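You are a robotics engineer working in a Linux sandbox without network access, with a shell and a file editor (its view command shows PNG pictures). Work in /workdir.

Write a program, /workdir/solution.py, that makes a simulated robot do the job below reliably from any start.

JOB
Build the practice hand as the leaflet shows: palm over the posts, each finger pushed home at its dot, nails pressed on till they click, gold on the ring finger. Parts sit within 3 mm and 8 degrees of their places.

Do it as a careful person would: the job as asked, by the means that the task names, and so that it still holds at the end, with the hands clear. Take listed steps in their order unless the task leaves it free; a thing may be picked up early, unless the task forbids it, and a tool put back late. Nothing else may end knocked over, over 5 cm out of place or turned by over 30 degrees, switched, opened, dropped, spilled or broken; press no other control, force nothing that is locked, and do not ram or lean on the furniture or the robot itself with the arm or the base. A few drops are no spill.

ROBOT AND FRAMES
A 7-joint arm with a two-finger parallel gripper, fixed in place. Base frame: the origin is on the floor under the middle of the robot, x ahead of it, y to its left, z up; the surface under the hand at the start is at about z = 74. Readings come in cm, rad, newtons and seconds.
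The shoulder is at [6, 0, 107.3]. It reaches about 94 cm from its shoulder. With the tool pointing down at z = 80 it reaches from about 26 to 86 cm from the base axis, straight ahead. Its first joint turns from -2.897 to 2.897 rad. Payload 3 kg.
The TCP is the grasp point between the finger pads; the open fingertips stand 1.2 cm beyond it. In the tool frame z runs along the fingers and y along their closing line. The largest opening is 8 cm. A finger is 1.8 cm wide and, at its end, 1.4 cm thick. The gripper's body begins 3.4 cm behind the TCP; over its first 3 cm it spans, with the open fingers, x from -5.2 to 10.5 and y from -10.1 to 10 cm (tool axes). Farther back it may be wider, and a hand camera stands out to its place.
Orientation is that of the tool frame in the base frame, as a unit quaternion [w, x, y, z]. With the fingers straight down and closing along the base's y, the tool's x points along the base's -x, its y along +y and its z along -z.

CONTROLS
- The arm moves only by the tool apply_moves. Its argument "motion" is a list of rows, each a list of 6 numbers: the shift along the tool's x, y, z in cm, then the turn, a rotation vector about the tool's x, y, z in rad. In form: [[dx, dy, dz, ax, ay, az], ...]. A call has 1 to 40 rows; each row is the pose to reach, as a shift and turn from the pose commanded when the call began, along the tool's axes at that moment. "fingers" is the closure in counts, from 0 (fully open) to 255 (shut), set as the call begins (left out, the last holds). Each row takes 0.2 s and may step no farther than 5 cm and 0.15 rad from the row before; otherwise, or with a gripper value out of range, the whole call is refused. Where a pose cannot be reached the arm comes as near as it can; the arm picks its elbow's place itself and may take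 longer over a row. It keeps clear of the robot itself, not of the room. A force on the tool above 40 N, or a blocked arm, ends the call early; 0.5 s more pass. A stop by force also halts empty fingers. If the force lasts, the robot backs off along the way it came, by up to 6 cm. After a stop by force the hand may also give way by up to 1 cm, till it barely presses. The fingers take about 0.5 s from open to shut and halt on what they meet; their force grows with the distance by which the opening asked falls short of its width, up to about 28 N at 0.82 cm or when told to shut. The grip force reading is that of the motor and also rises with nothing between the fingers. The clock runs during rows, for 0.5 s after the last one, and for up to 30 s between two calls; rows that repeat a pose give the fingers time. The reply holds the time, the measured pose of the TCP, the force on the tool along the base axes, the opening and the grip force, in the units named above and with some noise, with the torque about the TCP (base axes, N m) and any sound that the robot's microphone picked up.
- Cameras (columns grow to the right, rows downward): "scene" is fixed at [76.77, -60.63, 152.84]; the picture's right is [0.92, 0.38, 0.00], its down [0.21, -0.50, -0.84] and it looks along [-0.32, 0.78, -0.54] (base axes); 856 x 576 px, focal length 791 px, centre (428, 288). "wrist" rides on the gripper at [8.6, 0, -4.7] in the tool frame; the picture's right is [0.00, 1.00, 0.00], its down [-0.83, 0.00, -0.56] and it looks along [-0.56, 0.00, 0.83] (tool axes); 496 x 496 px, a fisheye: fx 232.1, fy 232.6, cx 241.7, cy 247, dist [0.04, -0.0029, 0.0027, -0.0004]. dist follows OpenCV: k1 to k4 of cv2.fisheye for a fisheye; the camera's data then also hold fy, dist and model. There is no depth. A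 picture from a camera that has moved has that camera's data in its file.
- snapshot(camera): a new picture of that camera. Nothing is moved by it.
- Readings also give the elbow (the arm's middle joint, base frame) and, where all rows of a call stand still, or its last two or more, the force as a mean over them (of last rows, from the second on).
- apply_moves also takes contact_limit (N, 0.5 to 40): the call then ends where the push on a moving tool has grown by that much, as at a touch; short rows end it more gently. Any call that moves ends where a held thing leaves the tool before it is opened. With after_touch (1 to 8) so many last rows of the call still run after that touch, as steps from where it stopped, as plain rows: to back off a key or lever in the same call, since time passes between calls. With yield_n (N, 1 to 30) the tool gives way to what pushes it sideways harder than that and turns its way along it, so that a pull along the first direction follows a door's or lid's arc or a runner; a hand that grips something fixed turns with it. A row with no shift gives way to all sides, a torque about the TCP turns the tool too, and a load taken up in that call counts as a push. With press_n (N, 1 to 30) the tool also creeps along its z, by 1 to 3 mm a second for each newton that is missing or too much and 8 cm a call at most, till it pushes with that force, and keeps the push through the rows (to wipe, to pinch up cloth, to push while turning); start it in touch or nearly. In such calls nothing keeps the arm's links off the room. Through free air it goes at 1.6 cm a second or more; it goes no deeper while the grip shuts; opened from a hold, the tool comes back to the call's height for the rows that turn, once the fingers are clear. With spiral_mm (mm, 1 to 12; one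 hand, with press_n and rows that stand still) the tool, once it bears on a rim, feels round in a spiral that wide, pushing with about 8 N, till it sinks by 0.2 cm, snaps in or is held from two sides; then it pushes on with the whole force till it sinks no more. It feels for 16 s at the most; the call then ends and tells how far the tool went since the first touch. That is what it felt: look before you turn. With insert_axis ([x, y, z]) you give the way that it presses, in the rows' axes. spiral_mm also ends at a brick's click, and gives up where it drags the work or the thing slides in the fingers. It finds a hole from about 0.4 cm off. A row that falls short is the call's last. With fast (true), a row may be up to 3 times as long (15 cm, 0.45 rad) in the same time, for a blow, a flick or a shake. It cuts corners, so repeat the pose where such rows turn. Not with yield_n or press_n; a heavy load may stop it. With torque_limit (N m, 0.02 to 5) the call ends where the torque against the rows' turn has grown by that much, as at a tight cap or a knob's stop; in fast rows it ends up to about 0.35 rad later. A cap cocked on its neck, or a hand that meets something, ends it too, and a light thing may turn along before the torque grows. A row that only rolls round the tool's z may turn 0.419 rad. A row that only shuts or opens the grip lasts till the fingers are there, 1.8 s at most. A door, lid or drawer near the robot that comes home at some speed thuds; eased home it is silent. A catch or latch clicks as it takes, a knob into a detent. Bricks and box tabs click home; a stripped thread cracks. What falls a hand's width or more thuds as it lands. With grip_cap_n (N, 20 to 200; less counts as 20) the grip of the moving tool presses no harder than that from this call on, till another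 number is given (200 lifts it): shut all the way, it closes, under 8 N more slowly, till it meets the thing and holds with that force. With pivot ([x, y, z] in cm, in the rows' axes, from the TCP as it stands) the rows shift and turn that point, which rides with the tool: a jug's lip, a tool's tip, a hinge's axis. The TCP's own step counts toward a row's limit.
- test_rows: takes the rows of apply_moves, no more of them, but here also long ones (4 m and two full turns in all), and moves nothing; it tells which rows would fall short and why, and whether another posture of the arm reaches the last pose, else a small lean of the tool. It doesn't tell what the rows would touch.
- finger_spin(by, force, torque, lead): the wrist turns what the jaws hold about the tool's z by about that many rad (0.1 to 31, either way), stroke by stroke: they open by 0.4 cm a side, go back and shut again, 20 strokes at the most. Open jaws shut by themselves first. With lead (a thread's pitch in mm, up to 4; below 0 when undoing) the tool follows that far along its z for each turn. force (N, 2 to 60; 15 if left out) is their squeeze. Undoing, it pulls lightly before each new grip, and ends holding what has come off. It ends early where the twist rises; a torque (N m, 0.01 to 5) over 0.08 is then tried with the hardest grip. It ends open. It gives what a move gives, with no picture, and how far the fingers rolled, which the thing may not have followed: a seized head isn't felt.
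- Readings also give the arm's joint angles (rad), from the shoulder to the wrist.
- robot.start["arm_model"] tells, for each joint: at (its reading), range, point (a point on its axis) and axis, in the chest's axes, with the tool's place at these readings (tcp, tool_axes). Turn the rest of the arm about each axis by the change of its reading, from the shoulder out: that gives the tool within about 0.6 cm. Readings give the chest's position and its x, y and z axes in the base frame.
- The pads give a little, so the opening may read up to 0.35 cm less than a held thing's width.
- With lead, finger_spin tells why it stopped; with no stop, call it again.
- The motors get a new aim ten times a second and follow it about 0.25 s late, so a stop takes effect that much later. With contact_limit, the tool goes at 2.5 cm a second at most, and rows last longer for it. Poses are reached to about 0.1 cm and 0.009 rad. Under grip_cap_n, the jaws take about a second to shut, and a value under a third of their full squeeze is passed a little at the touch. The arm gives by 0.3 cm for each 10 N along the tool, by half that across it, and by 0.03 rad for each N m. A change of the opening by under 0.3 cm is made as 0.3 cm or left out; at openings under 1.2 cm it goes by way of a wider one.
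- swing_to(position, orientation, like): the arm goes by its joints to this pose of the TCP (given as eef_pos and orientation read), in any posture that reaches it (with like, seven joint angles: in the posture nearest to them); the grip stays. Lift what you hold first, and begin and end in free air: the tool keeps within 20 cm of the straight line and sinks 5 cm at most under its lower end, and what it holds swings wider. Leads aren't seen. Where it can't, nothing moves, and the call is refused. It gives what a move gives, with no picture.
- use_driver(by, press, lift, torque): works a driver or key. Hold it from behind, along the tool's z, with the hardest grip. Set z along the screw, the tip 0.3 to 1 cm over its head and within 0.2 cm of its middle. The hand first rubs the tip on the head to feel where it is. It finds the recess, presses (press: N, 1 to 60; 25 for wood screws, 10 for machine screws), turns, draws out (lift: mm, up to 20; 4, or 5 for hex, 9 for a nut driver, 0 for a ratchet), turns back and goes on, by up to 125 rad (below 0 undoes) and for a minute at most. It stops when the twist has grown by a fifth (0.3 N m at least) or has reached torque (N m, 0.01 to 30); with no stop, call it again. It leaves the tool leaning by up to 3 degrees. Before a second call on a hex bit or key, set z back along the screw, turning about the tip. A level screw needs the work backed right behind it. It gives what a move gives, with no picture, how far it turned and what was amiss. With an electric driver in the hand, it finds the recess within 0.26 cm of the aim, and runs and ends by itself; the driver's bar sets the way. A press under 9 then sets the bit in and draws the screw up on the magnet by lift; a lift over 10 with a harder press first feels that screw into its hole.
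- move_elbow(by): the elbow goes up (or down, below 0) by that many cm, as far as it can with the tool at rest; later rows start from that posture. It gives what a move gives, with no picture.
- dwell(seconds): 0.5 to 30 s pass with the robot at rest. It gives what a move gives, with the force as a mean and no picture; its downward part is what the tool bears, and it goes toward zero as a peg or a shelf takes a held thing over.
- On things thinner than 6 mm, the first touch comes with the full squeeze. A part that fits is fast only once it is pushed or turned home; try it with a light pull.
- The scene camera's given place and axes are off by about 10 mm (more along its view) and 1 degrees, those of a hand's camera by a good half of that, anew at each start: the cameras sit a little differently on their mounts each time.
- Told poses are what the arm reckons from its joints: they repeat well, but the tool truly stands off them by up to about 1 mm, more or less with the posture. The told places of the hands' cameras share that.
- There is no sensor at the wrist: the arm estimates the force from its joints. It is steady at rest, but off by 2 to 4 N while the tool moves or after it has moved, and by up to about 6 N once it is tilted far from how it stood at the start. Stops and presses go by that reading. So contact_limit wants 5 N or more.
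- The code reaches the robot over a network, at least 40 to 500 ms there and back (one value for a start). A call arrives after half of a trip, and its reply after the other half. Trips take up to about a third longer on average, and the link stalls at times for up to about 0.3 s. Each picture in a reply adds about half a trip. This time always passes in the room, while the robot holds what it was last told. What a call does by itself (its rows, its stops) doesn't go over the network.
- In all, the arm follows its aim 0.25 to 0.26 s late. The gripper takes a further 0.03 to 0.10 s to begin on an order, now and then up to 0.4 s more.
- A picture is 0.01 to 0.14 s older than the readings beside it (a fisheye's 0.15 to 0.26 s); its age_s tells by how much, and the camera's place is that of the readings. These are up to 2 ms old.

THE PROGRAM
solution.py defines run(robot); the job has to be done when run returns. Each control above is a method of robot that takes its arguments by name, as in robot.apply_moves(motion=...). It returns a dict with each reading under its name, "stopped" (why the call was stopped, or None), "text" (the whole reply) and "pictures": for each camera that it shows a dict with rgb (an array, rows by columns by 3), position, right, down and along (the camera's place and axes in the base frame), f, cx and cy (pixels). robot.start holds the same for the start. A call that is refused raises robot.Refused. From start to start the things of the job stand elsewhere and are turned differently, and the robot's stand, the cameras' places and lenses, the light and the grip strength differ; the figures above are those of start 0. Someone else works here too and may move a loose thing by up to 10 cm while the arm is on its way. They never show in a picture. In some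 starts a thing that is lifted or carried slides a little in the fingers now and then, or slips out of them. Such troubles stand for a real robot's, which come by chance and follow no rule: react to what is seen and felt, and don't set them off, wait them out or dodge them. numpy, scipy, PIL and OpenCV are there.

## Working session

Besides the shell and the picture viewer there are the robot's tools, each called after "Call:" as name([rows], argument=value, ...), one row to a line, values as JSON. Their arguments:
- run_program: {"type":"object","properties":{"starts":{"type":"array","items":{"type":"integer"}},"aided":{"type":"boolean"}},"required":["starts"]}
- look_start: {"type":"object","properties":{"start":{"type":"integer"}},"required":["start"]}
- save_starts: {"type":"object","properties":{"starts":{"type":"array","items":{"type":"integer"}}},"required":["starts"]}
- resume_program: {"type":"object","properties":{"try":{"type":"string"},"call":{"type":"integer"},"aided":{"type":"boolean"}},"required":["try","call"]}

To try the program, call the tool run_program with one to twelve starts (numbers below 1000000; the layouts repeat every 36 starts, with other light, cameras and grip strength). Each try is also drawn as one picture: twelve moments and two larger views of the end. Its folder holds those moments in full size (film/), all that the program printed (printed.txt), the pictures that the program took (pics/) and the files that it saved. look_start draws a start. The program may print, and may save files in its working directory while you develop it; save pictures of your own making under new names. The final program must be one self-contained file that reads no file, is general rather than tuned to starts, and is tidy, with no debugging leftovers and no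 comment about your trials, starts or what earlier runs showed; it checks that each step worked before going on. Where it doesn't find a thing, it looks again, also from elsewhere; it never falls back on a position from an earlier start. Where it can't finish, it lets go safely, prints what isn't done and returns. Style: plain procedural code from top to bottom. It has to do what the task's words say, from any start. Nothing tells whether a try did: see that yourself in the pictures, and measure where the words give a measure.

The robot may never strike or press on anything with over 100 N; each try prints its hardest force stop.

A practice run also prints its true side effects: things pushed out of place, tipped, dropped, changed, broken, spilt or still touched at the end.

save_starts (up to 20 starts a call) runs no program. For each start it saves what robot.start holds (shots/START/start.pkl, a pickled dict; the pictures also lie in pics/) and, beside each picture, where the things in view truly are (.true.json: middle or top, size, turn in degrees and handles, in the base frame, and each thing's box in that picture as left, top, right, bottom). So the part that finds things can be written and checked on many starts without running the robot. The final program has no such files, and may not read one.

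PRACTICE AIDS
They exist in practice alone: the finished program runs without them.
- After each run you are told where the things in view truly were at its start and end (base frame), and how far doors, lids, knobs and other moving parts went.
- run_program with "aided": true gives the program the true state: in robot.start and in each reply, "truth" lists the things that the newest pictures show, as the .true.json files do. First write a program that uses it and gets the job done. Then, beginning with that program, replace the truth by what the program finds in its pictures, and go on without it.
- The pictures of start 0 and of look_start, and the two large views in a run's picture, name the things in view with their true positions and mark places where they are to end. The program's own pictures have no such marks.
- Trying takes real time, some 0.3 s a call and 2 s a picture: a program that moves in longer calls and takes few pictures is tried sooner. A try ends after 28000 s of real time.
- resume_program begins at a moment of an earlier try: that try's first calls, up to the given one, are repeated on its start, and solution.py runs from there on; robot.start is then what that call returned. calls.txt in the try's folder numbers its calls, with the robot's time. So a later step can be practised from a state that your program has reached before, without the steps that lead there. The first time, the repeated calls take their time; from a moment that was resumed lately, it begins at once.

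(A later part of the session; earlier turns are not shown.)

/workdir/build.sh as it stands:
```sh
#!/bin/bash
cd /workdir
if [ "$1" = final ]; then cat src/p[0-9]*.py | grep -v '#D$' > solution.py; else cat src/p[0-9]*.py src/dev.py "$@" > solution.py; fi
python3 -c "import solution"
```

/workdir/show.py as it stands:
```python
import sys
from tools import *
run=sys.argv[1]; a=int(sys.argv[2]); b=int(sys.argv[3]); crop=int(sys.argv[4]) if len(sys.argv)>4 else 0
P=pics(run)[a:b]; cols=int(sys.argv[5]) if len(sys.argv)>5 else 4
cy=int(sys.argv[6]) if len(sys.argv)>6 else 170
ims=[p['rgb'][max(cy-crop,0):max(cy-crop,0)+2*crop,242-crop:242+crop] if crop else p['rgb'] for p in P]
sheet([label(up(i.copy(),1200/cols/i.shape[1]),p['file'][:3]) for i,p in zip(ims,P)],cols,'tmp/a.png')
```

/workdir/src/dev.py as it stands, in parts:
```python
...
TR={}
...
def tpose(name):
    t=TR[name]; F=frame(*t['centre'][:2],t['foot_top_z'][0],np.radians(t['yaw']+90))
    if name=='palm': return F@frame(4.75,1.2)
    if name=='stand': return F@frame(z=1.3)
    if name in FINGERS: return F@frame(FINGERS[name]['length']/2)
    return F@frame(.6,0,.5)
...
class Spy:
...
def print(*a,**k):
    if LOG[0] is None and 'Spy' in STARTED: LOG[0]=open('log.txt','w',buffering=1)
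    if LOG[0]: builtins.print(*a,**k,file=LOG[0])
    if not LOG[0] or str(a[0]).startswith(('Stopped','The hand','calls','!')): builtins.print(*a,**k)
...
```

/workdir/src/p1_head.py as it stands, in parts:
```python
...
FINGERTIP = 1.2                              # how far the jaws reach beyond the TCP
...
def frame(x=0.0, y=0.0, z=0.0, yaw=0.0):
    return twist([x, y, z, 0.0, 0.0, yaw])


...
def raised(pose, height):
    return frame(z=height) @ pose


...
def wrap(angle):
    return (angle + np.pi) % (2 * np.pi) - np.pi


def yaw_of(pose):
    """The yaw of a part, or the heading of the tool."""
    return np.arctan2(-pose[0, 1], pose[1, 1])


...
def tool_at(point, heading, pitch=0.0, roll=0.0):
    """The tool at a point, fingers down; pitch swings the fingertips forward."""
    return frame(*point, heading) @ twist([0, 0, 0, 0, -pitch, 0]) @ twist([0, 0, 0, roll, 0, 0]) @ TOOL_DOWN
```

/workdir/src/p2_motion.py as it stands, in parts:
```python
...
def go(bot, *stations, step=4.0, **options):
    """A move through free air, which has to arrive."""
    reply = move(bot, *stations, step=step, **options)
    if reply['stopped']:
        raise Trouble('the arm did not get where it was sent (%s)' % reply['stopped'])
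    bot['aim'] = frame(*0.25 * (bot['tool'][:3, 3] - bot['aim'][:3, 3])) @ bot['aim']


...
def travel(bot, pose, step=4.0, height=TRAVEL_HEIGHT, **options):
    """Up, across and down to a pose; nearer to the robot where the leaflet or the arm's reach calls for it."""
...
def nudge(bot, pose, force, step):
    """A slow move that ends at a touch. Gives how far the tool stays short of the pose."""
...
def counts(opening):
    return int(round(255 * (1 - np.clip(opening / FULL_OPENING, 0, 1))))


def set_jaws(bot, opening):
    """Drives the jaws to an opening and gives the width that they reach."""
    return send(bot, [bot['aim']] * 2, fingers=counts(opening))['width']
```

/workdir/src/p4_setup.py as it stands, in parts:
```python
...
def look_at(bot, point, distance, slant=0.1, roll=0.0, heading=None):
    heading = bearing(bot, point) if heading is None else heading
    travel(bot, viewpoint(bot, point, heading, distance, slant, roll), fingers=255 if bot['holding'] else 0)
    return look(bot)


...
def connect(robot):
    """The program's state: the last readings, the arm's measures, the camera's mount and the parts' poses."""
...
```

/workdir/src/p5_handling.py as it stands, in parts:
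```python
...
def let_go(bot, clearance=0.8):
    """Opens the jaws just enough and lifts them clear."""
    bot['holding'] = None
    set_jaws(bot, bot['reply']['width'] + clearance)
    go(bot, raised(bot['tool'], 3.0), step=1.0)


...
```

View /workdir/tmp/a.png

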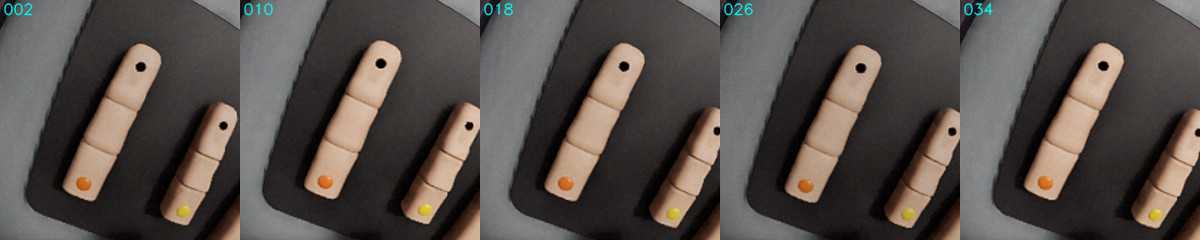

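```bash
cd /workdir && cat > src/exp8.py <<'E'
def run(robot):
    robot=Spy(robot); bot=connect(robot); bot['stand']=st=tpose('stand')
    def mid(name,z):
        t=TR[name]; F=frame(*t['centre'][:2],z,np.radians(t['yaw']+90))
        return F if abs(wrap(yaw_of(F)-yaw_of(st)))<1.6 else F@frame(yaw=np.pi)
    def see(name,note,z=75.3):
        look_at(bot,TR[name]['centre'],12,.3); t=TR[name]; print('!',note,name,t['centre'],t['yaw'],t['size'],t['foot_top_z']); return mid(name,z)
    def bring(name,to):
        F=see(name,'start',74.6); g=tool_at((0,0,1.55),0)
        travel(bot,raised(F@g,3),fingers=counts(2.6)); go(bot,F@g,step=.5); set_jaws(bot,0)
        travel(bot,raised(to@g,.05),step=2); let_go(bot)
    def rolled(F,side,deg):
        a=np.radians(deg)*side; c=frame(z=.75)
        g=F@c@tool_at((0,0,0),0,0,a)@frame(z=-FINGERTIP+.1)
        travel(bot,raised(g,3),fingers=counts(3.0)); nudge(bot,g,8,.4); print('!  width',set_jaws(bot,0),bot['reply']['force'])
        h=F@frame(z=1.15)@tool_at((0,0,0),0,0,-a)@frame(z=-FINGERTIP+.1)
        go(bot,raised(bot['aim'],.8)); go(bot,raised(h,.4)); nudge(bot,h,6,.2); let_go(bot,1.6)
    def pushed(F,side,s,slope):
        op=4.5
        def jaw(y,z): return F@tool_at((0,side*(y+op/2),z+FINGERTIP),0)
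        travel(bot,jaw(-1.2,3),fingers=counts(op)); nudge(bot,jaw(-1.2,s),8,.3)
        go(bot,jaw(-.6,s),jaw(-.6+1.5/slope,s+1.5),jaw(.6+1.5/slope,s+1.6),step=.25); go(bot,raised(bot['aim'],3))
    def lengthwise(F,side):
        def g(z,p): return F@frame(z=z)@tool_at((0,0,0),np.pi/2*side,np.radians(p))@frame(z=-FINGERTIP+.2)
        travel(bot,raised(g(.75,18),3),fingers=0); nudge(bot,g(.75,18),8,.4); print('!  width',set_jaws(bot,0),bot['reply']['force'])
        go(bot,raised(bot['aim'],.9)); go(bot,g(1.6,-42)); nudge(bot,g(1.1,-42),6,.2); let_go(bot,1)
    bring('middle',st@frame(-4,6))
    F=see('middle','brought'); rolled(F,1,22)
    F=see('middle','rolled'); pushed(F,1,.5,1.4)
    F=see('middle','pushed'); 
    bring('index',st@frame(-4,-5))
    F=see('index','brought'); lengthwise(F,1)
    F=see('index','lengthwise'); pushed(F,1,.6,1.4)
    F=see('index','pushed+'); pushed(F,-1,.6,1.4)
    F=see('index','pushed-'); rolled(F,1,22)
    F=see('index','rolled')
E
./build.sh src/exp8.py
```

```text
(no output)
```

Call:
run_program(starts=[0], aided=true)

```text
start 0: the program ran to its end; ended at 163 s after 72 calls; force stops 0; side effects: none; picture: runs/018_start0/film.png
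truly, at the start (base frame, cm): practice stand middle [35.7, 43.9, 76.2], turned -52.0 degrees; practice palm middle [51.4, 21.8, 75.9], turned 162.0 degrees; practice ring finger middle [11.5, 71.2, 75.4], turned -40.0 degrees; practice thumb middle [14.8, 68.1, 75.4], turned -47.0 degrees; practice middle finger middle [17.9, 65.3, 75.4], turned -43.0 degrees; practice little finger middle [20.9, 62.5, 75.4], turned -38.0 degrees; practice index finger middle [24.3, 59.4, 75.4], turned -45.0 degrees; practice nail middle [56.8, 10.0, 76.0], turned -32.0 degrees; practice nail middle [58.7, 13.1, 76.0], turned -32.0 degrees; practice nail middle [60.6, 16.1, 76.0], turned -32.0 degrees; practice nail middle [62.5, 19.2, 76.0], turned -32.0 degrees; practice nail middle [64.5, 22.2, 76.0], turned -32.0 degrees; palm board middle [54.8, 20.4, 75.0], turned -32.0 degrees; finger board middle [17.9, 65.3, 74.3], turned -43.0 degrees
truly, at the end (base frame, cm): practice stand middle [35.7, 43.9, 76.2], turned -52.0 degrees; practice palm middle [51.4, 21.8, 75.9], turned 162.0 degrees; practice ring finger middle [11.5, 71.2, 75.4], turned -40.0 degrees; practice thumb middle [14.8, 68.1, 75.4], turned -47.0 degrees; practice middle finger middle [28.4, 47.4, 76.1], turned -50.0 degrees; practice little finger middle [20.9, 62.5, 75.4], turned -38.0 degrees; practice index finger middle [35.2, 37.8, 76.1], turned -143.0 degrees; practice nail middle [56.8, 10.0, 76.0], turned -32.0 degrees; practice nail middle [58.7, 13.1, 76.0], turned -32.0 degrees; practice nail middle [60.6, 16.1, 76.0], turned -32.0 degrees; practice nail middle [62.5, 19.2, 76.0], turned -32.0 degrees; practice nail middle [64.5, 22.2, 76.0], turned -32.0 degrees; palm board middle [54.8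, 20.4, 75.0], turned -32.0 degrees; practice hand leaflet middle [53.2, 67.6, 87.3], turned -37.0 degrees; finger board middle [17.9, 65.3, 74.3], turned -43.0 degrees
! start middle [17.9, 65.3, 75.4] -43.0 [1.7, 8.3, 1.6] [74.6, 76.2]
! brought middle [29.0, 46.3, 76.1] -52.0 [1.7, 8.3, 1.6] [75.3, 77.0]
!  width 0.0 [0.2, -0.9, 5.2]
! rolled middle [28.8, 46.9, 76.1] -51.0 [1.7, 8.3, 1.6] [75.3, 77.0]
! pushed middle [28.4, 47.4, 76.1] -50.0 [1.7, 8.3, 1.6] [75.3, 77.0]
! start index [24.3, 59.4, 75.4] -45.0 [1.7, 7.0, 1.6] [74.6, 76.2]
! brought index [35.6, 37.5, 76.1] -52.0 [1.7, 7.0, 1.6] [75.3, 77.0]
!  width 6.98 [0.2, -0.1, 0.0]
! lengthwise index [35.3, 37.9, 76.1] -142.0 [1.7, 7.0, 1.6] [75.2, 77.0]
! pushed+ index [35.9, 38.3, 76.1] -142.0 [1.7, 7.0, 1.6] [75.2, 77.0]
! pushed- index [34.9, 37.5, 76.1] -142.0 [1.7, 7.0, 1.6] [75.2, 77.0]
!  width 0.0 [1.1, 0.3, 0.4]
! rolled index [35.2, 37.8, 76.1] -143.0 [1.7, 7.0, 1.6] [75.2, 77.0]
```

```bash
cd /workdir && r=$(ls runs | tail -1); python3 show.py $r 1 11 110 5
```

```text
(no output)
```

View /workdir/tmp/a.png

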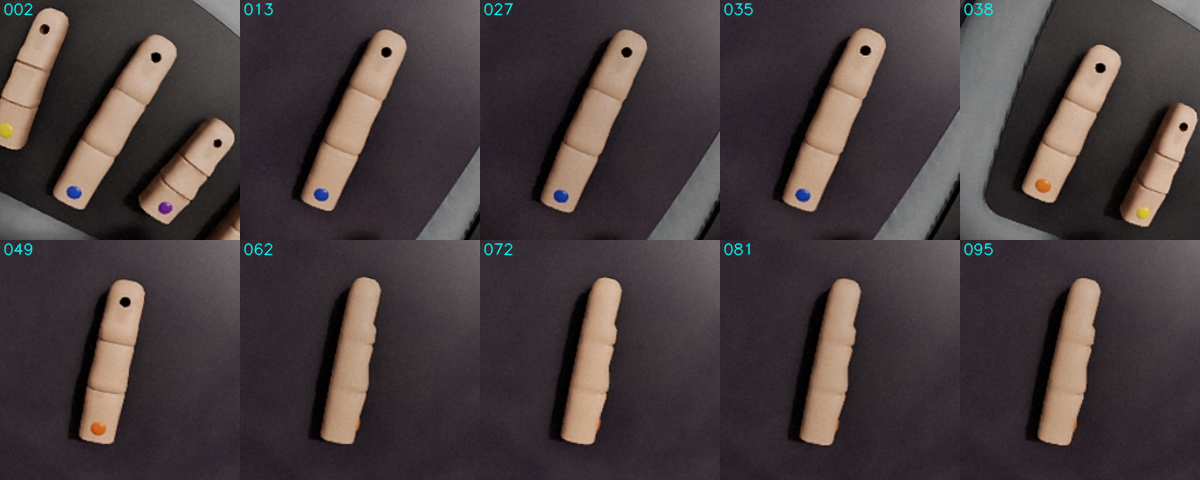

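```bash
cd /workdir && ls && wc -l src/*.py && cat build.sh && cat src/p1_head.py src/p2_motion.py
```

```text
build.sh
dv.py
pics
runs
shots
show.py
solution.py
src
src_v13
start0
t1.py
t10.py
t11.py
t12.py
t13.py
t14.py
t15.py
t16.py
t17.py
t18.py
t2.py
t3.py
t4.py
t5.py
t6.py
t7.py
t8.py
t9.py
tmp
tools.py
vis.py
   57 src/dev.py
   43 src/dev_base.py
   23 src/exp2.py
   33 src/exp3.py
   22 src/exp4.py
   33 src/exp5.py
   37 src/exp6.py
   15 src/exp7.py
   36 src/exp8.py
  118 src/p1_head.py
  152 src/p2_motion.py
  367 src/p3_vision.py
  204 src/p4_setup.py
  155 src/p5_handling.py
  274 src/p6_steps.py
 1569 total
#!/bin/bash
cd /workdir
if [ "$1" = final ]; then cat src/p[0-9]*.py | grep -v '#D$' > solution.py; else cat src/p[0-9]*.py src/dev.py "$@" > solution.py; fi
python3 -c "import solution"
"""Builds the practice hand: palm over the posts, fingers onto their pegs, nails into the fingertips.

Lengths are in cm, angles in rad, poses are 4 x 4 matrices. The frame of every part has z up and
x pointing from the fingertips towards the wrist. The tool's heading is the way its camera faces.
"""
from collections import Counter

import cv2
import numpy as np
from numpy.linalg import inv, norm
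from scipy.ndimage import gaussian_filter1d
from scipy.spatial.transform import Rotation

# ---------------------------------------------------------------- the kit and the gripper

TABLE = 74.0
BOARD = 0.6                                  # thickness of the boards that the parts lie on
STAND_SIZE = (27.0, 25.0, 1.3)
POSTS_ON_STAND = (8.1, 1.18)                 # the point midway between the posts
POST_PITCH, POST_HEIGHT = 3.69, 3.2
CUFF = (6.1, 5.2, 2.7)                       # the palm's frame lies under the middle of its cuff
PALM_HEIGHT = 2.3                            # without the cuff
HOLDER_HEIGHT = 1.4                          # of the tubes that the nails wait in
PIN_LENGTH = 0.5

# In the leaflet's order: length, width, the dot on the palm, the peg's direction, the dot's hue
# against skin (as an angle in the plane of log red/green and log green/blue).
FINGERS = {
    'ring': dict(length=7.56, width=1.7, knuckle=(-10.09, 1.11, 2.09), angle=-7.5, hue=152),
    'middle': dict(length=8.27, width=1.7, knuckle=(-10.38, -0.94, 2.09), angle=7.5, hue=237),
    'little': dict(length=5.97, width=1.6, knuckle=(-9.14, 2.99, 2.08), angle=-23.0, hue=96),
    'index': dict(length=7.08, width=1.7, knuckle=(-9.81, -2.91, 2.08), angle=22.5, hue=54),
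    'thumb': dict(length=5.37, width=1.9, knuckle=(-6.32, -4.61, 2.19), angle=59.5, hue=298),
}
DOT_INSET, DOT_HEIGHT = 0.7, 1.6             # a finger's frame lies under its socket end
HOLE_INSET, HOLE_HEIGHT = 0.9, 1.2
KNUCKLE_INSET, PEG_LENGTH = 0.78, 1.5        # from a dot on the palm to its peg's root, and on

# Cross-sections of a nail, whose frame lies at the top of its pin: x, half width, height.
NAIL_SECTIONS = [(0.735, 0.287, 0.30), (0.656, 0.473, 0.37), (0.488, 0.631, 0.44), (0.191, 0.705, 0.53),
                 (-0.204, 0.727, 0.57), (-0.6, 0.711, 0.56), (-0.996, 0.652, 0.53), (-1.391, 0.537, 0.46),
                 (-1.688, 0.383, 0.39), (-1.856, 0.234, 0.33), (-1.935, 0.114, 0.24)]
NAILS = {'red nail 1': 'thumb', 'red nail 2': 'index', 'red nail 3': 'middle', 'gold nail': 'ring', 'red nail 4': 'little'}

NAIL_PROUD = 0.2                             # how high a nail rests in its hole before it clicks

# The room kept free for the leaflet, in the stand's frame: its foot, its lean, its two ends.
LEAFLET_FOOT, LEAFLET_LEAN, LEAFLET_ENDS = 14.0, 0.5, (-21.0, 32.0)

FULL_OPENING = 8.0
FINGERTIP = 1.2                              # how far the jaws reach beyond the TCP
GRIPPER = np.array([(x, y, -3.4) for x in (-5.2, 5.2) for y in (-10.1, -5, 0, 5, 10.1)]
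                   + [(10.5, -2.5, -3.4), (10.5, 2.5, -3.4), (0, -2.5, FINGERTIP), (0, 2.5, FINGERTIP)])
TOOL_DOWN = np.diag([-1.0, 1.0, -1.0, 1.0])
WRIST_RANGE = np.radians((-108, 198))        # of the tool's heading against its bearing
TRAVEL_HEIGHT = TABLE + 7.6                  # of the TCP; what it holds then clears the posts


class Trouble(Exception):
    """A step did not work out."""


class Lost(Trouble):
    """A part was searched for everywhere in vain."""


# ---------------------------------------------------------------- poses

def frame(x=0.0, y=0.0, z=0.0, yaw=0.0):
    return twist([x, y, z, 0.0, 0.0, yaw])


def twist(vector):
    """The pose for a shift followed by a rotation vector."""
    pose = np.eye(4)
    pose[:3, :3] = cv2.Rodrigues(np.array(vector[3:6], float))[0]
    pose[:3, 3] = vector[:3]
    return pose


def untwist(pose):
    return np.r_[pose[:3, 3], Rotation.from_matrix(pose[:3, :3]).as_rotvec()]


def apply(pose, points):
    return np.asarray(points, float) @ pose[:3, :3].T + pose[:3, 3]


def raised(pose, height):
    return frame(z=height) @ pose


def at_height(pose, z):
    return raised(pose, z - pose[2, 3])


def wrap(angle):
    return (angle + np.pi) % (2 * np.pi) - np.pi


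def yaw_of(pose):
    """The yaw of a part, or the heading of the tool."""
    return np.arctan2(-pose[0, 1], pose[1, 1])


def levelled(pose):
    return frame(*pose[:3, 3], yaw_of(pose))


def tilt_of(pose):
    return np.arccos(np.clip(pose[2, 2], -1, 1))


def tool_at(point, heading, pitch=0.0, roll=0.0):
    """The tool at a point, fingers down; pitch swings the fingertips forward."""
    return frame(*point, heading) @ twist([0, 0, 0, 0, -pitch, 0]) @ twist([0, 0, 0, roll, 0, 0]) @ TOOL_DOWN


# ---------------------------------------------------------------- moving

def take_readings(bot, reply):
    w, x, y, z = reply['orientation']
    bot['tool'] = twist(np.r_[reply['eef_pos'], Rotation.from_quat([x, y, z, w]).as_rotvec()])
    bot['reply'] = reply
    bot['clicks'] += any(word in str(reply.get('heard')) for word in ('snap', 'click'))
    return reply


def send(bot, poses, **options):
    """One call of the arm, which keeps track of the commanded pose that the next rows start from."""
    rows = [untwist(inv(bot['aim']) @ pose).tolist() for pose in poses]
    reply = take_readings(bot, bot['robot'].apply_moves(motion=rows, **options))
    off = untwist(inv(poses[-1]) @ bot['tool'])
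    if not reply['stopped'] and norm(reply['force']) < 12 and (norm(off[:3]) > 1.0 or norm(off[3:]) > 0.05):
        reply['stopped'] = 'out of reach'
    bot['aim'] = bot['tool'] if reply['stopped'] else poses[-1]
    return reply


def bearing(bot, point):
    """The direction from the shoulder to a point."""
    return np.arctan2(point[1] - bot['shoulder'][1], point[0] - bot['shoulder'][0])


def wrist_turn(bot, pose):
    """The tool's heading against its bearing, cut in the gap that the last joint cannot cross."""
    return wrap(yaw_of(pose) - bearing(bot, pose[:3, 3]) - np.pi / 4) + np.pi / 4


def spare_reach(bot, pose):
    """How much farther the arm could stretch with the tool at this pose."""
    axis = pose[:3, 2]
    offset = pose[:3, 3] - bot['hand_length'] * axis - bot['shoulder']
    along = offset @ axis
    return bot['arm_length'] - np.hypot(along, norm(offset - along * axis) - bot['wrist_offset'])


def room_to_leaflet(bot, pose):
    """The gap between the gripper and the room that is kept for the leaflet."""
    if 'stand' not in bot:
        return np.inf
    x, y, z = apply(inv(bot['stand']) @ pose, GRIPPER).T
    in_front = LEAFLET_FOOT + LEAFLET_LEAN * (z + STAND_SIZE[2]) - x
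    return np.max([in_front, LEAFLET_ENDS[0] - y, y - LEAFLET_ENDS[1]], axis=0).min()


def usable(bot, pose):
    return (spare_reach(bot, pose) > 0.7 and WRIST_RANGE[0] < wrist_turn(bot, pose) < WRIST_RANGE[1]
            and norm(pose[:2, 3]) > 30 and room_to_leaflet(bot, pose) > 0.3)


def path(bot, start, end, step):
    """Poses from start to end, at most step apart, with the wrist turning the way it is free to."""
    headings = [bearing(bot, pose[:3, 3]) + wrist_turn(bot, pose) for pose in (start, end)]
    turn = headings[1] - headings[0]
    if norm(end[:3, 3] - start[:3, 3]) < 5 and abs(wrap(turn)) < 0.3:
        turn = wrap(turn)
    lean = inv(levelled(start)) @ start
    more_lean = untwist(inv(lean) @ inv(levelled(end)) @ end)
    shift = end[:3, 3] - start[:3, 3]
    count = int(max(norm(shift) / step, (abs(turn) + norm(more_lean[3:])) / 0.13)) + 1
    return [frame(*(start[:3, 3] + part * shift), headings[0] + part * turn) @ lean @ twist(part * more_lean)
            for part in np.arange(1, count + 1) / count]


def move(bot, *stations, step=4.0, settle=0, **options):
    """Takes the tool through these poses, rests for some rows, and gives the last reply; a stop ends the way early."""
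    poses = [bot['aim']]
    for station in stations:
        if len(poses) == 1 or not np.allclose(station, poses[-1], atol=1e-3):
            poses += path(bot, poses[-1], station, step) + [station]
    poses = poses[1:] + poses[-1:] * settle
    while True:
        turns = [norm(untwist(inv(bot['aim']) @ pose)[3:]) for pose in poses[:39]]
        count = 1 + np.argmax(np.r_[turns, np.pi] > 2.7)
        reply, poses = send(bot, poses[:count], **options), poses[count:]
        if reply['stopped'] or not poses:
            return reply


def go(bot, *stations, step=4.0, **options):
    """A move through free air, which has to arrive."""
    reply = move(bot, *stations, step=step, **options)
    if reply['stopped']:
        raise Trouble('the arm did not get where it was sent (%s)' % reply['stopped'])
    bot['aim'] = frame(*0.25 * (bot['tool'][:3, 3] - bot['aim'][:3, 3])) @ bot['aim']


def drawn_in(bot, pose, distance):
    """A pose that is shifted towards the robot, though not too close to it."""
    inward = bot['shoulder'][:2] - pose[:2, 3]
    return frame(*inward / norm(inward) * np.clip(norm(inward) - 34, 0, distance)) @ pose


def travel(bot, pose, step=4.0, height=TRAVEL_HEIGHT, **options):
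    """Up, across and down to a pose; nearer to the robot where the leaflet or the arm's reach calls for it."""
    here = bot['aim']
    if norm(pose[:2, 3] - here[:2, 3]) < 1 and abs(wrap(yaw_of(pose) - yaw_of(here))) < 0.1:
        return go(bot, pose, step=min(step, 1.5), settle=3, **options)
    first, last = (at_height(end, max(end[2, 3], height)) for end in (here, pose))
    for distance in range(0, 19, 3):
        detour = [drawn_in(bot, end, distance) for end in (first, last)]
        if all(room_to_leaflet(bot, passed) > 0.3 and spare_reach(bot, passed) > 0.7 for passed in path(bot, *detour, 2.0)):
            break
    stations = [first, *detour, last, pose]
    before = [station for station in [here] + stations if not np.allclose(station, pose, atol=1e-3)][-1]
    braking = path(bot, before, pose, 0.8)[-2:]
    return go(bot, *[station for station in stations if not np.allclose(station, pose, atol=1e-3)], *braking,
              step=step, settle=3, **options)


def feel(bot, pose, force, step=0.08):
    """Creeps straight down to a pose, call by call, until there is that much force or a click.

    The loaded arm tends to slide sideways, which is steered against.
    """
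    clicks, idle = bot['clicks'], np.array(bot['reply']['force'])
    steering = np.zeros(2)
    for passed in path(bot, bot['aim'], pose, 1.4 * step):
        reply = move(bot, frame(*steering) @ passed, step=step)
        push = reply['force'] - idle
        print('      feel', (bot['tool'][:3, 3] - pose[:3, 3]).round(2), push.round(1), steering.round(2))  #D
        if reply['stopped'] or bot['clicks'] > clicks or push[2] > force:
            return
        if push[2] > 4:
            steering -= 0.7 * (bot['tool'][:2, 3] - pose[:2, 3] - 0.015 * push[:2])


def nudge(bot, pose, force, step):
    """A slow move that ends at a touch. Gives how far the tool stays short of the pose."""
    way = pose[:3, 3] - bot['aim'][:3, 3]
    way /= norm(way) + 1e-9
    for _ in range(3):
        start = bot['tool'][:3, 3]
        reply = move(bot, pose, step=step, contact_limit=force)
        gone, left = (bot['tool'][:3, 3] - start) @ way, (pose[:3, 3] - bot['tool'][:3, 3]) @ way
        if 'was asked' not in str(reply['stopped']) or gone < 0.1 or left < 0.25:
            break
    return left


def counts(opening):
    return int(round(255 * (1 - np.clip(opening / FULL_OPENING, 0, 1))))


def set_jaws(bot, opening):
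    """Drives the jaws to an opening and gives the width that they reach."""
    return send(bot, [bot['aim']] * 2, fingers=counts(opening))['width']
```

```bash
cd /workdir && cat src/p3_vision.py
```

```text
# ---------------------------------------------------------------- cameras

def told_pose(picture):
    left, _, right = np.linalg.svd(np.c_[picture['right'], picture['down'], picture['along']])
    pose = frame(*picture['position'])
    pose[:3, :3] = left @ right
    return pose


def make_view(picture, tool, gains):
    """A picture, smoothed and white-balanced, with its lens and the pose of the tool."""
    image = cv2.GaussianBlur(np.asarray(picture['rgb'], np.float32), (0, 0), 0.6) * np.float32(gains)
    lens = {key: picture[key] for key in ('f', 'fy', 'cx', 'cy', 'dist') if key in picture}
    return dict(image=image, lens=lens, tool=tool)


def look(bot):
    picture = bot['robot'].snapshot(camera='wrist')['pictures']['wrist']
    view = make_view(picture, told_pose(picture) @ inv(bot['told_mount']), bot['gains'])
    view['opening'] = bot['reply']['width']
    return view


def camera_of(bot, view):
    return view['camera'] if 'camera' in view else view['tool'] @ bot['mount']


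def project(lens, points):
    """Pixels of points that are given in the camera's frame."""
    x, y, z = points[..., 0], points[..., 1], points[..., 2]
    if 'dist' in lens:
        radius = np.hypot(x, y) + 1e-9
        angle = np.arctan2(radius, z)
        scale = angle * np.polyval(np.r_[lens['dist'][::-1], 1.0], np.minimum(angle, 1.5) ** 2) / radius
    else:
        scale = 1 / np.maximum(z, 1e-3)
    return np.stack([lens['cx'] + lens['f'] * scale * x, lens['cy'] + lens.get('fy', lens['f']) * scale * y], -1)


def in_sight(bot, view, points):
    """Which points (in the camera's frame) are in the picture and not behind the gripper."""
    pixels = project(view['lens'], points)
    rows, columns = view['image'].shape[:2]
    seen = (pixels[..., 0] > 3) & (pixels[..., 0] < columns - 4) & (pixels[..., 1] > 3) & (pixels[..., 1] < rows - 4)
    if 'camera' in view:
        return seen
    seen &= points[..., 2] > np.cos(1.04) * norm(points, axis=-1)
    eye = bot['mount'][:3, 3]
    ray = points @ bot['mount'][:3, :3].T
    forward = np.maximum(-ray[..., 0], 1e-6)
    beyond = forward > eye[0] - 1.0
    height = eye[2] + ray[..., 2] * (eye[0] - 1.0) / forward
    side = np.abs(eye[1] + ray[..., 1] * np.minimum((eye[0] + 1.0) / forward, 1.0))
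    jaw = beyond & (height < FINGERTIP + 0.3) & (side > view['opening'] / 2 - 0.15)
    body = beyond & (ray[..., 2] < 0.3 * forward)
    return seen & ~jaw & ~body


def sample(image, pixels, method=cv2.INTER_LINEAR):
    return cv2.remap(image, pixels.astype(np.float32), None, method)


def top_view(bot, view, plane, half, cell):
    """The picture laid on a square of a frame's xy plane, and which of its cells are seen."""
    steps = cell * np.arange(-round(half / cell), round(half / cell) + 1)
    x, y = np.meshgrid(steps, steps)
    points = apply(inv(camera_of(bot, view)) @ plane, np.stack([x, y, 0 * x], -1))
    return sample(view['image'], project(view['lens'], points)), in_sight(bot, view, points)


# ---------------------------------------------------------------- colours

def chroma(colours):
    """Log red/green and log green/blue, which shade leaves alone."""
    logs = np.log(np.maximum(colours, 0) + 12)
    return logs[..., 0] - logs[..., 1], logs[..., 1] - logs[..., 2]


def ramp(values, low, high):
    return np.clip((values - low) / (high - low), 0, 1)


def contrast(colours, kind):
    """A measure that is higher inside a patch of this kind than around it."""
    if kind in FINGERS:
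        hue = np.radians(FINGERS[kind]['hue'])
        red, yellow = chroma(colours)
        return float(np.cos(hue)) * red + float(np.sin(hue)) * yellow
    if kind == 'brass':
        red, yellow = chroma(colours)
        return 0.3 * red + yellow
    weights = {'hole': (-0.4, -0.4, -0.2), 'white': (0.2, 0.3, 0.5), 'red': (1.0, -1.2, 0.0),
               'gold': (0.3, 0.9, -1.5), 'skin': (1.0, 0.2, -1.0)}[kind]
    return colours @ np.float32(weights) / 100


def spot(values, radius):
    """The mean over a disc less the mean over a ring around it; the radius is in cells."""
    size = int(np.ceil(1.7 * radius))
    distance = np.hypot(*np.mgrid[-size:size + 1, -size:size + 1]) / radius
    disc, ring = distance < 0.9, (distance > 1.1) & (distance <= 1.7)
    return cv2.filter2D(values, -1, np.float32(disc / disc.sum() - ring / ring.sum()))


def likeness(colours, kind, cell):
    """How much each cell of a top view looks like this kind of thing, from 0 to 1."""
    red, yellow = chroma(colours)
    light = colours.mean(-1)
    if kind in FINGERS:
        red, yellow = spot(red, 0.32 / cell), spot(yellow, 0.32 / cell)
        off = wrap(np.arctan2(yellow, red) - np.radians(FINGERS[kind]['hue']))
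        return ramp(np.hypot(red, yellow), 0.06, 0.3) * ramp(np.abs(off), 0.55, 0.3)
    if kind == 'hole':
        disc = cv2.getStructuringElement(cv2.MORPH_ELLIPSE, (2 * round(0.4 / cell) + 1,) * 2)
        filled = cv2.morphologyEx(colours, cv2.MORPH_CLOSE, disc)
        depth = np.log((filled.mean(-1) + 12) / (light + 12))
        return cv2.dilate(ramp(depth, 0.2, 0.5) * likeness(filled, 'skin', cell), np.ones((3, 3)))
    if kind == 'skin':
        warmth = np.minimum(red, yellow) / (1 - 0.45 * ramp(light, 120, 200))
        return ramp(warmth, 0.05, 0.12) * ramp(np.maximum(red, yellow), 0.7, 0.55) * ramp(light, 30, 55)
    if kind == 'white':
        return ramp(light, 60, 130) * ramp(red, 0.2, 0.12)
    if kind == 'stand':
        return ramp(red - yellow, 0.06, 0.2) * ramp(light, 130, 90) * ramp(red, 0.55, 0.4)
    if kind == 'brass':
        return ramp(yellow, 0.05, 0.45) * ramp(red, 0.0, 0.15)
    if kind == 'red':
        return ramp(red, 0.55, 0.9) * ramp(yellow, 0.35, 0.15)
    return ramp(yellow, 0.4, 0.65) * ramp(red, 0.5, 0.35) * ramp(light, 35, 55)


# ---------------------------------------------------------------- finding things roughly

def spread(kind, weight, points):
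    """Probes for one kind of colour; a negative weight asks for its absence."""
    return [(kind, x, y, weight / len(points)) for x, y in points]


def lattice(xs, ys):
    return [(x, y) for x in xs for y in ys]


def find(bot, view, model, guess, within, turn=np.pi, cell=0.1, allowed=None):
    """Looks for a level thing within a distance and an angle of a guess. Gives its pose and a score up to 1.

    The model's groups of probes must all agree. Only cells that suit its very first probe are tried.
    """
    first, x0, y0, _ = model['probes'][0][0]
    anchor = frame(x0, y0, model['centre'][2])
    plane = levelled(guess) @ anchor
    extent = max(np.hypot(x - x0, y - y0) for group in model['probes'] for _, x, y, _ in group)
    margin, size = int(extent / cell) + 2, int(round(within / cell))
    colours, seen = top_view(bot, view, plane, (size + margin) * cell, cell)
    maps = {kind: cv2.GaussianBlur(np.float32(likeness(colours, kind, cell) * seen), (0, 0), 1.0)
            for kind in {probe[0] for group in model['probes'] for probe in group}}
    rows, columns = np.nonzero(maps[first][margin:-margin, margin:-margin] > 0.15)
    rows, columns = rows[:, None], columns[:, None]
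    yaws = np.linspace(-turn, turn, 2 * int(turn * extent / (2.5 * cell)) + 3)
    cos, sin = np.cos(yaws), np.sin(yaws)
    scores = np.ones((len(rows), len(yaws)), np.float32)
    for group in model['probes']:
        total = sum(np.float32(weight) * maps[kind][rows + margin + np.rint(((x - x0) * sin + (y - y0) * cos) / cell).astype(int),
                                                    columns + margin + np.rint(((x - x0) * cos - (y - y0) * sin) / cell).astype(int)]
                    for kind, x, y, weight in group)
        scores *= np.maximum(total, 0) / sum(max(probe[3], 0) for probe in group)
    xs, ys, yaws = np.broadcast_arrays((columns - size) * cell, (rows - size) * cell, yaws)
    good = scores > 0.1
    xs, ys, yaws, scores = xs[good], ys[good], yaws[good], scores[good]
    if allowed:
        middle = (model['centre'][0] - x0 + 1j * (model['centre'][1] - y0)) * np.exp(1j * yaws) + xs + 1j * ys
        scores = scores * allowed(apply(plane, np.c_[middle.real, middle.imag, 0 * xs]))
    if not scores.any():
        return guess, 0.0
    best = np.argmax(scores)
    turns = wrap(yaws - yaws[best])
    weights = ramp(scores / scores[best], 0.9, 1) * (np.hypot(xs - xs[best], ys - ys[best]) < 6 * cell) * (np.abs(turns) < 0.4)
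    x, y, more = (np.average(values, weights=weights) for values in (xs, ys, turns))
    return plane @ frame(x, y, 0, yaws[best] + more) @ inv(anchor), float(scores[best])


# ---------------------------------------------------------------- measuring things by their outlines

def outline(points, spacing):
    """Evenly spaced points on the outline of a convex cloud, seen from the origin, and steps along it."""
    ahead = points.mean(0) / norm(points.mean(0))
    across = np.cross([0.0, 1.0, 0.0], ahead)
    flat = np.c_[points @ across, points @ np.cross(ahead, across)] / (norm(across) * points @ ahead)[:, None]
    first = cv2.convexHull(np.float32(100 * flat), returnPoints=False)[:, 0]
    second = np.roll(first, -1)
    lengths = np.r_[0, np.cumsum(norm(flat[second] - flat[first], axis=1))]
    count = max(12, int(lengths[-1] / spacing))
    places = (np.arange(count) + 0.5) * lengths[-1] / count
    side = np.searchsorted(lengths, places) - 1
    steps = points[second[side]] - points[first[side]]
    return points[first[side]] + steps * ((places - lengths[side]) / np.diff(lengths)[side])[:, None], steps


def trace(bot, view, pose, patch, reach):
    """Searches the picture across the outline of a patch for its edge, up to reach pixels either way."""
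    to_camera = inv(camera_of(bot, view)) @ pose
    cloud = apply(to_camera, patch['points'])
    if cloud[:, 2].min() < 1.0:
        return None
    points, steps = outline(cloud, 1.6 / view['lens']['f'])
    pixels = project(view['lens'], points)
    tangents = project(view['lens'], points + 0.01 * steps) - pixels
    normals = np.c_[tangents[:, 1], -tangents[:, 0]] / (norm(tangents, axis=1, keepdims=True) + 1e-12)
    normals *= np.sign(np.sum(normals * (pixels - pixels.mean(0))))
    own = apply(inv(to_camera), points)
    usable = in_sight(bot, view, points)
    if patch.get('whole') and usable.mean() < 0.9:
        return None
    if 'keep' in patch:
        usable &= patch['keep'](own, inv(to_camera)[:3, 3])
    if usable.sum() < 6:
        return None
    own, pixels, normals = own[usable], pixels[usable], normals[usable]
    offsets = np.arange(-reach - 1.5, reach + 1.6, 0.25)
    colours = sample(view['image'], pixels[:, None] + normals[:, None] * offsets[:, None], cv2.INTER_CUBIC)
    fall = -4 * gaussian_filter1d(contrast(colours, patch['kind']), 2.5, axis=1, order=1, mode='nearest')
    peak = np.argmax(fall[:, 5:-5], axis=1) + 5
    before, top, after = (fall[np.arange(len(peak)), peak + shift] for shift in (-1, 0, 1))
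    offset = offsets[peak] + 0.25 * np.clip(0.5 * (before - after) / np.minimum(before - 2 * top + after, -1e-9), -1, 1)
    sharp = (top >= before) & (top >= after) & (top > max(0.3 * np.percentile(top, 75), 0.015))
    return dict(view=view, patch=patch, points=own[sharp], normals=normals[sharp], sought=len(own),
                edges=(pixels + normals * offset[:, None])[sharp])


def misfit(edge, to_camera):
    """How far the model's outline lies outside the traced edge, in pixels."""
    gaps = np.sum((project(edge['view']['lens'], apply(to_camera, edge['points'])) - edge['edges']) * edge['normals'], 1)
    return gaps - gaps.mean() if edge['patch'].get('whole') and len(gaps) else gaps


def solve(residuals, play, softness):
    """Robust Gauss-Newton from zero; play holds each parameter's likely size, 0 for a fixed one."""
    play = np.asarray(play, float)
    free = np.flatnonzero(play)
    values = np.zeros(len(play))
    for _ in range(5):
        errors = residuals(values)
        slopes = np.stack([(residuals(values + 1e-4 * np.eye(len(play))[k]) - errors) / 1e-4 for k in free], 1)
        weighted = slopes.T / (1 + (errors / softness) ** 2)
        stiffness = 1 / play[free] ** 2
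        values[free] -= np.linalg.solve(weighted @ slopes + np.diag(stiffness), weighted @ errors + stiffness * values[free])
    return values


def measure(bot, views, model, pose, play, reaches=(4, 2.5, 1.5)):
    """Fits a model's outlines to the views. Gives the pose, the share of outline found, and the edges."""
    centre = frame(*model['centre'])
    for reach in reaches:
        edges = [trace(bot, view, pose, patch, reach) for view in views for patch in model['patches']]
        edges = [edge for edge in edges if edge]
        if sum(len(edge['points']) for edge in edges) < 12:
            return pose, 0.0, []
        cameras = [inv(camera_of(bot, edge['view'])) for edge in edges]

        def residuals(values):
            moved = pose @ centre @ twist(values) @ inv(centre)
            return np.concatenate([misfit(edge, camera @ moved) for edge, camera in zip(edges, cameras)])

        pose = pose @ centre @ twist(solve(residuals, play, max(0.5, reach / 3))) @ inv(centre)
    found = sum(np.sum(np.abs(misfit(edge, camera @ pose)) < 1.0) for edge, camera in zip(edges, cameras))
    return pose, found / sum(edge['sought'] for edge in edges), edges


LYING = (1, 1, 0, 0, 0, 0.2)                 # the play of a thing on a known surface
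LEVEL = (1, 1, 0.5, 0, 0, 0.2)               # ... of a level thing at any height
LOOSE = (1, 1, 0.5, 0.2, 0.2, 0.2)
SLIDING = (1, 0, 0.5, 0, 0.2, 0)             # ... of a thing between the pads


# ---------------------------------------------------------------- what the things look like

def circle(x, y, z, radius):
    angles = np.linspace(0, 2 * np.pi, 24, endpoint=False)
    return np.c_[x + radius * np.cos(angles), y + radius * np.sin(angles), z + 0 * angles]


def dot_patch(name, x, y, z):
    dome = [circle(x, y, z + 0.1 * np.sin(angle), 0.32 * np.cos(angle)) for angle in (0, 0.5, 0.9, 1.3)]
    return dict(kind=name, points=np.concatenate(dome), whole=True)


def cuff_edges(points, eye):
    """The edges of the cuff's top that stand against the background, short of its corners."""
    half = np.array(CUFF[:2]) / 2
    near_edge = np.abs(points[:, :2]) > half - 0.25
    side_hidden = np.sign(points[:, :2]) * eye[:2] < half
    return np.any(near_edge & side_hidden & (np.abs(points[:, :2]) > half - 1e-3), axis=1) & ~np.all(near_edge, axis=1)


def palm_model():
    dots = [dot_patch(name, *finger['knuckle']) for name, finger in FINGERS.items()]
    top = np.array([(x * CUFF[0] / 2, y * CUFF[1] / 2, CUFF[2]) for x, y in lattice((-1, 1), (-1, 1))])
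    probes = [spread('skin', 1, [(-6.6, 0), (-5.6, -3.6)] + lattice((-8.2, -5), (-2, 0, 2)))
              + spread('white', 1, lattice((-2, 0, 2), (-1.6, 1.6)))
              + spread('skin', -1, lattice((-2, 0, 2), (-1.6, 1.6)) + [(-12.3, 0), (-8.8, -5.4), (-6, 5), (-3, -5.5)]),
              [('skin', -6.6, 0, 1.0)] + [(name, *finger['knuckle'][:2], 1.0) for name, finger in FINGERS.items()]]
    return dict(centre=(-5, 0, 2.1), probes=probes, patches=dots + [dict(kind='white', points=top, keep=cuff_edges)])


def held_palm_model():
    """The palm as it hangs in the jaws, where the holes in its cuff show dark."""
    holes = [dict(kind='hole', points=circle(x, 0, CUFF[2], 0.44), whole=True) for x in (-POST_PITCH / 2, POST_PITCH / 2)]
    return dict(centre=(-1.2, 0, 1.8), patches=palm_model()['patches'] + holes)


def finger_model(name):
    length = FINGERS[name]['length']
    along = np.linspace(-1.7, 1.7 - length, 4)
    probes = [[(name, -DOT_INSET, 0, 1.0)], [('hole', HOLE_INSET - length, 0, 1.0), ('skin', -length / 2, 0, 0.4)],
              spread('skin', 1, lattice(along, (-0.25, 0.25)) + [(0.4 - length, 0)])
              + spread('skin', -0.5, lattice(along, (-1.7, 1.7)) + [(-length - 1.2, 0)])]
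    hole = dict(kind='hole', points=circle(HOLE_INSET - length, 0, HOLE_HEIGHT, 0.19), whole=True)
    return dict(centre=(-length / 2, 0, 1.4), probes=probes, patches=[dot_patch(name, -DOT_INSET, 0, DOT_HEIGHT), hole])


def nail_model(colour):
    arch = np.linspace(0, np.pi, 11)
    shell = [np.c_[x + 0 * arch, half * np.cos(arch), 0.02 + (top - 0.02) * np.sin(arch)] for x, half, top in NAIL_SECTIONS]
    rim = [[(x, 0.9 * half, -0.06), (x, -0.9 * half, -0.06)] for x, half, _ in NAIL_SECTIONS]
    inside = [(x, side * (half - 0.15)) for x, half, _ in NAIL_SECTIONS[2:9] for side in (-1, 1)] + [(0.55, 0), (-1.75, 0)]
    outside = [(x, side * (half + 0.25)) for x, half, _ in NAIL_SECTIONS[1:10] for side in (-1, 1)] + [(1.05, 0), (-2.25, 0)]
    return dict(centre=(-0.6, 0, 0.2), probes=[spread(colour, 1, [(-0.6, 0)] + inside) + spread(colour, -1, outside)],
                patches=[dict(kind=colour, points=np.concatenate(shell + rim))])


def posts_model():
    """The two posts, in the frame that the palm will have on them."""
    places = (-POST_PITCH / 2, POST_PITCH / 2)
    patches = [dict(kind='brass', points=np.concatenate([circle(x, 0, 0.15, 0.36), circle(x, 0, POST_HEIGHT - 0.45, 0.36),
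                                                         circle(x, 0, POST_HEIGHT - 0.1, 0.25)])) for x in places]
    probes = [spread('brass', 1, [(x + shift, 0) for shift in (0, -0.5, 0.5)]) + spread('brass', -0.5, [(x, -1.0), (x, 1.0)])
              for x in places]
    return dict(centre=(0, 0, POST_HEIGHT / 2), probes=probes, patches=patches)


def stand_model():
    x, y = STAND_SIZE[0] / 2, STAND_SIZE[1] / 2
    spots = np.linspace(-0.8, 0.8, 5)

    def rim(out):
        return lattice((-x - out, x + out), y * spots) + lattice(x * spots, (-y - out, y + out))

    probes = [spread('stand', 0.5, [(-6.0, -9.0)] + rim(-5)) + spread('stand', 1, rim(-0.8)) + spread('stand', -1, rim(1.2))]
    return dict(centre=(0, 0, 0), probes=probes)


def model_of(name):
    if name == 'palm':
        return palm_model()
    return finger_model(name) if name in FINGERS else nail_model(name.split()[0])


def seat_of(name):
    """Where a finger belongs, in the palm's frame."""
    finger = FINGERS[name]
    return frame(*finger['knuckle'][:2], 0, np.radians(finger['angle'])) @ frame(-KNUCKLE_INSET)


def bed_of(name):
    """Where a nail belongs, in its finger's frame."""
    return frame(HOLE_INSET - FINGERS[name]['length'], 0, HOLE_HEIGHT)
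```

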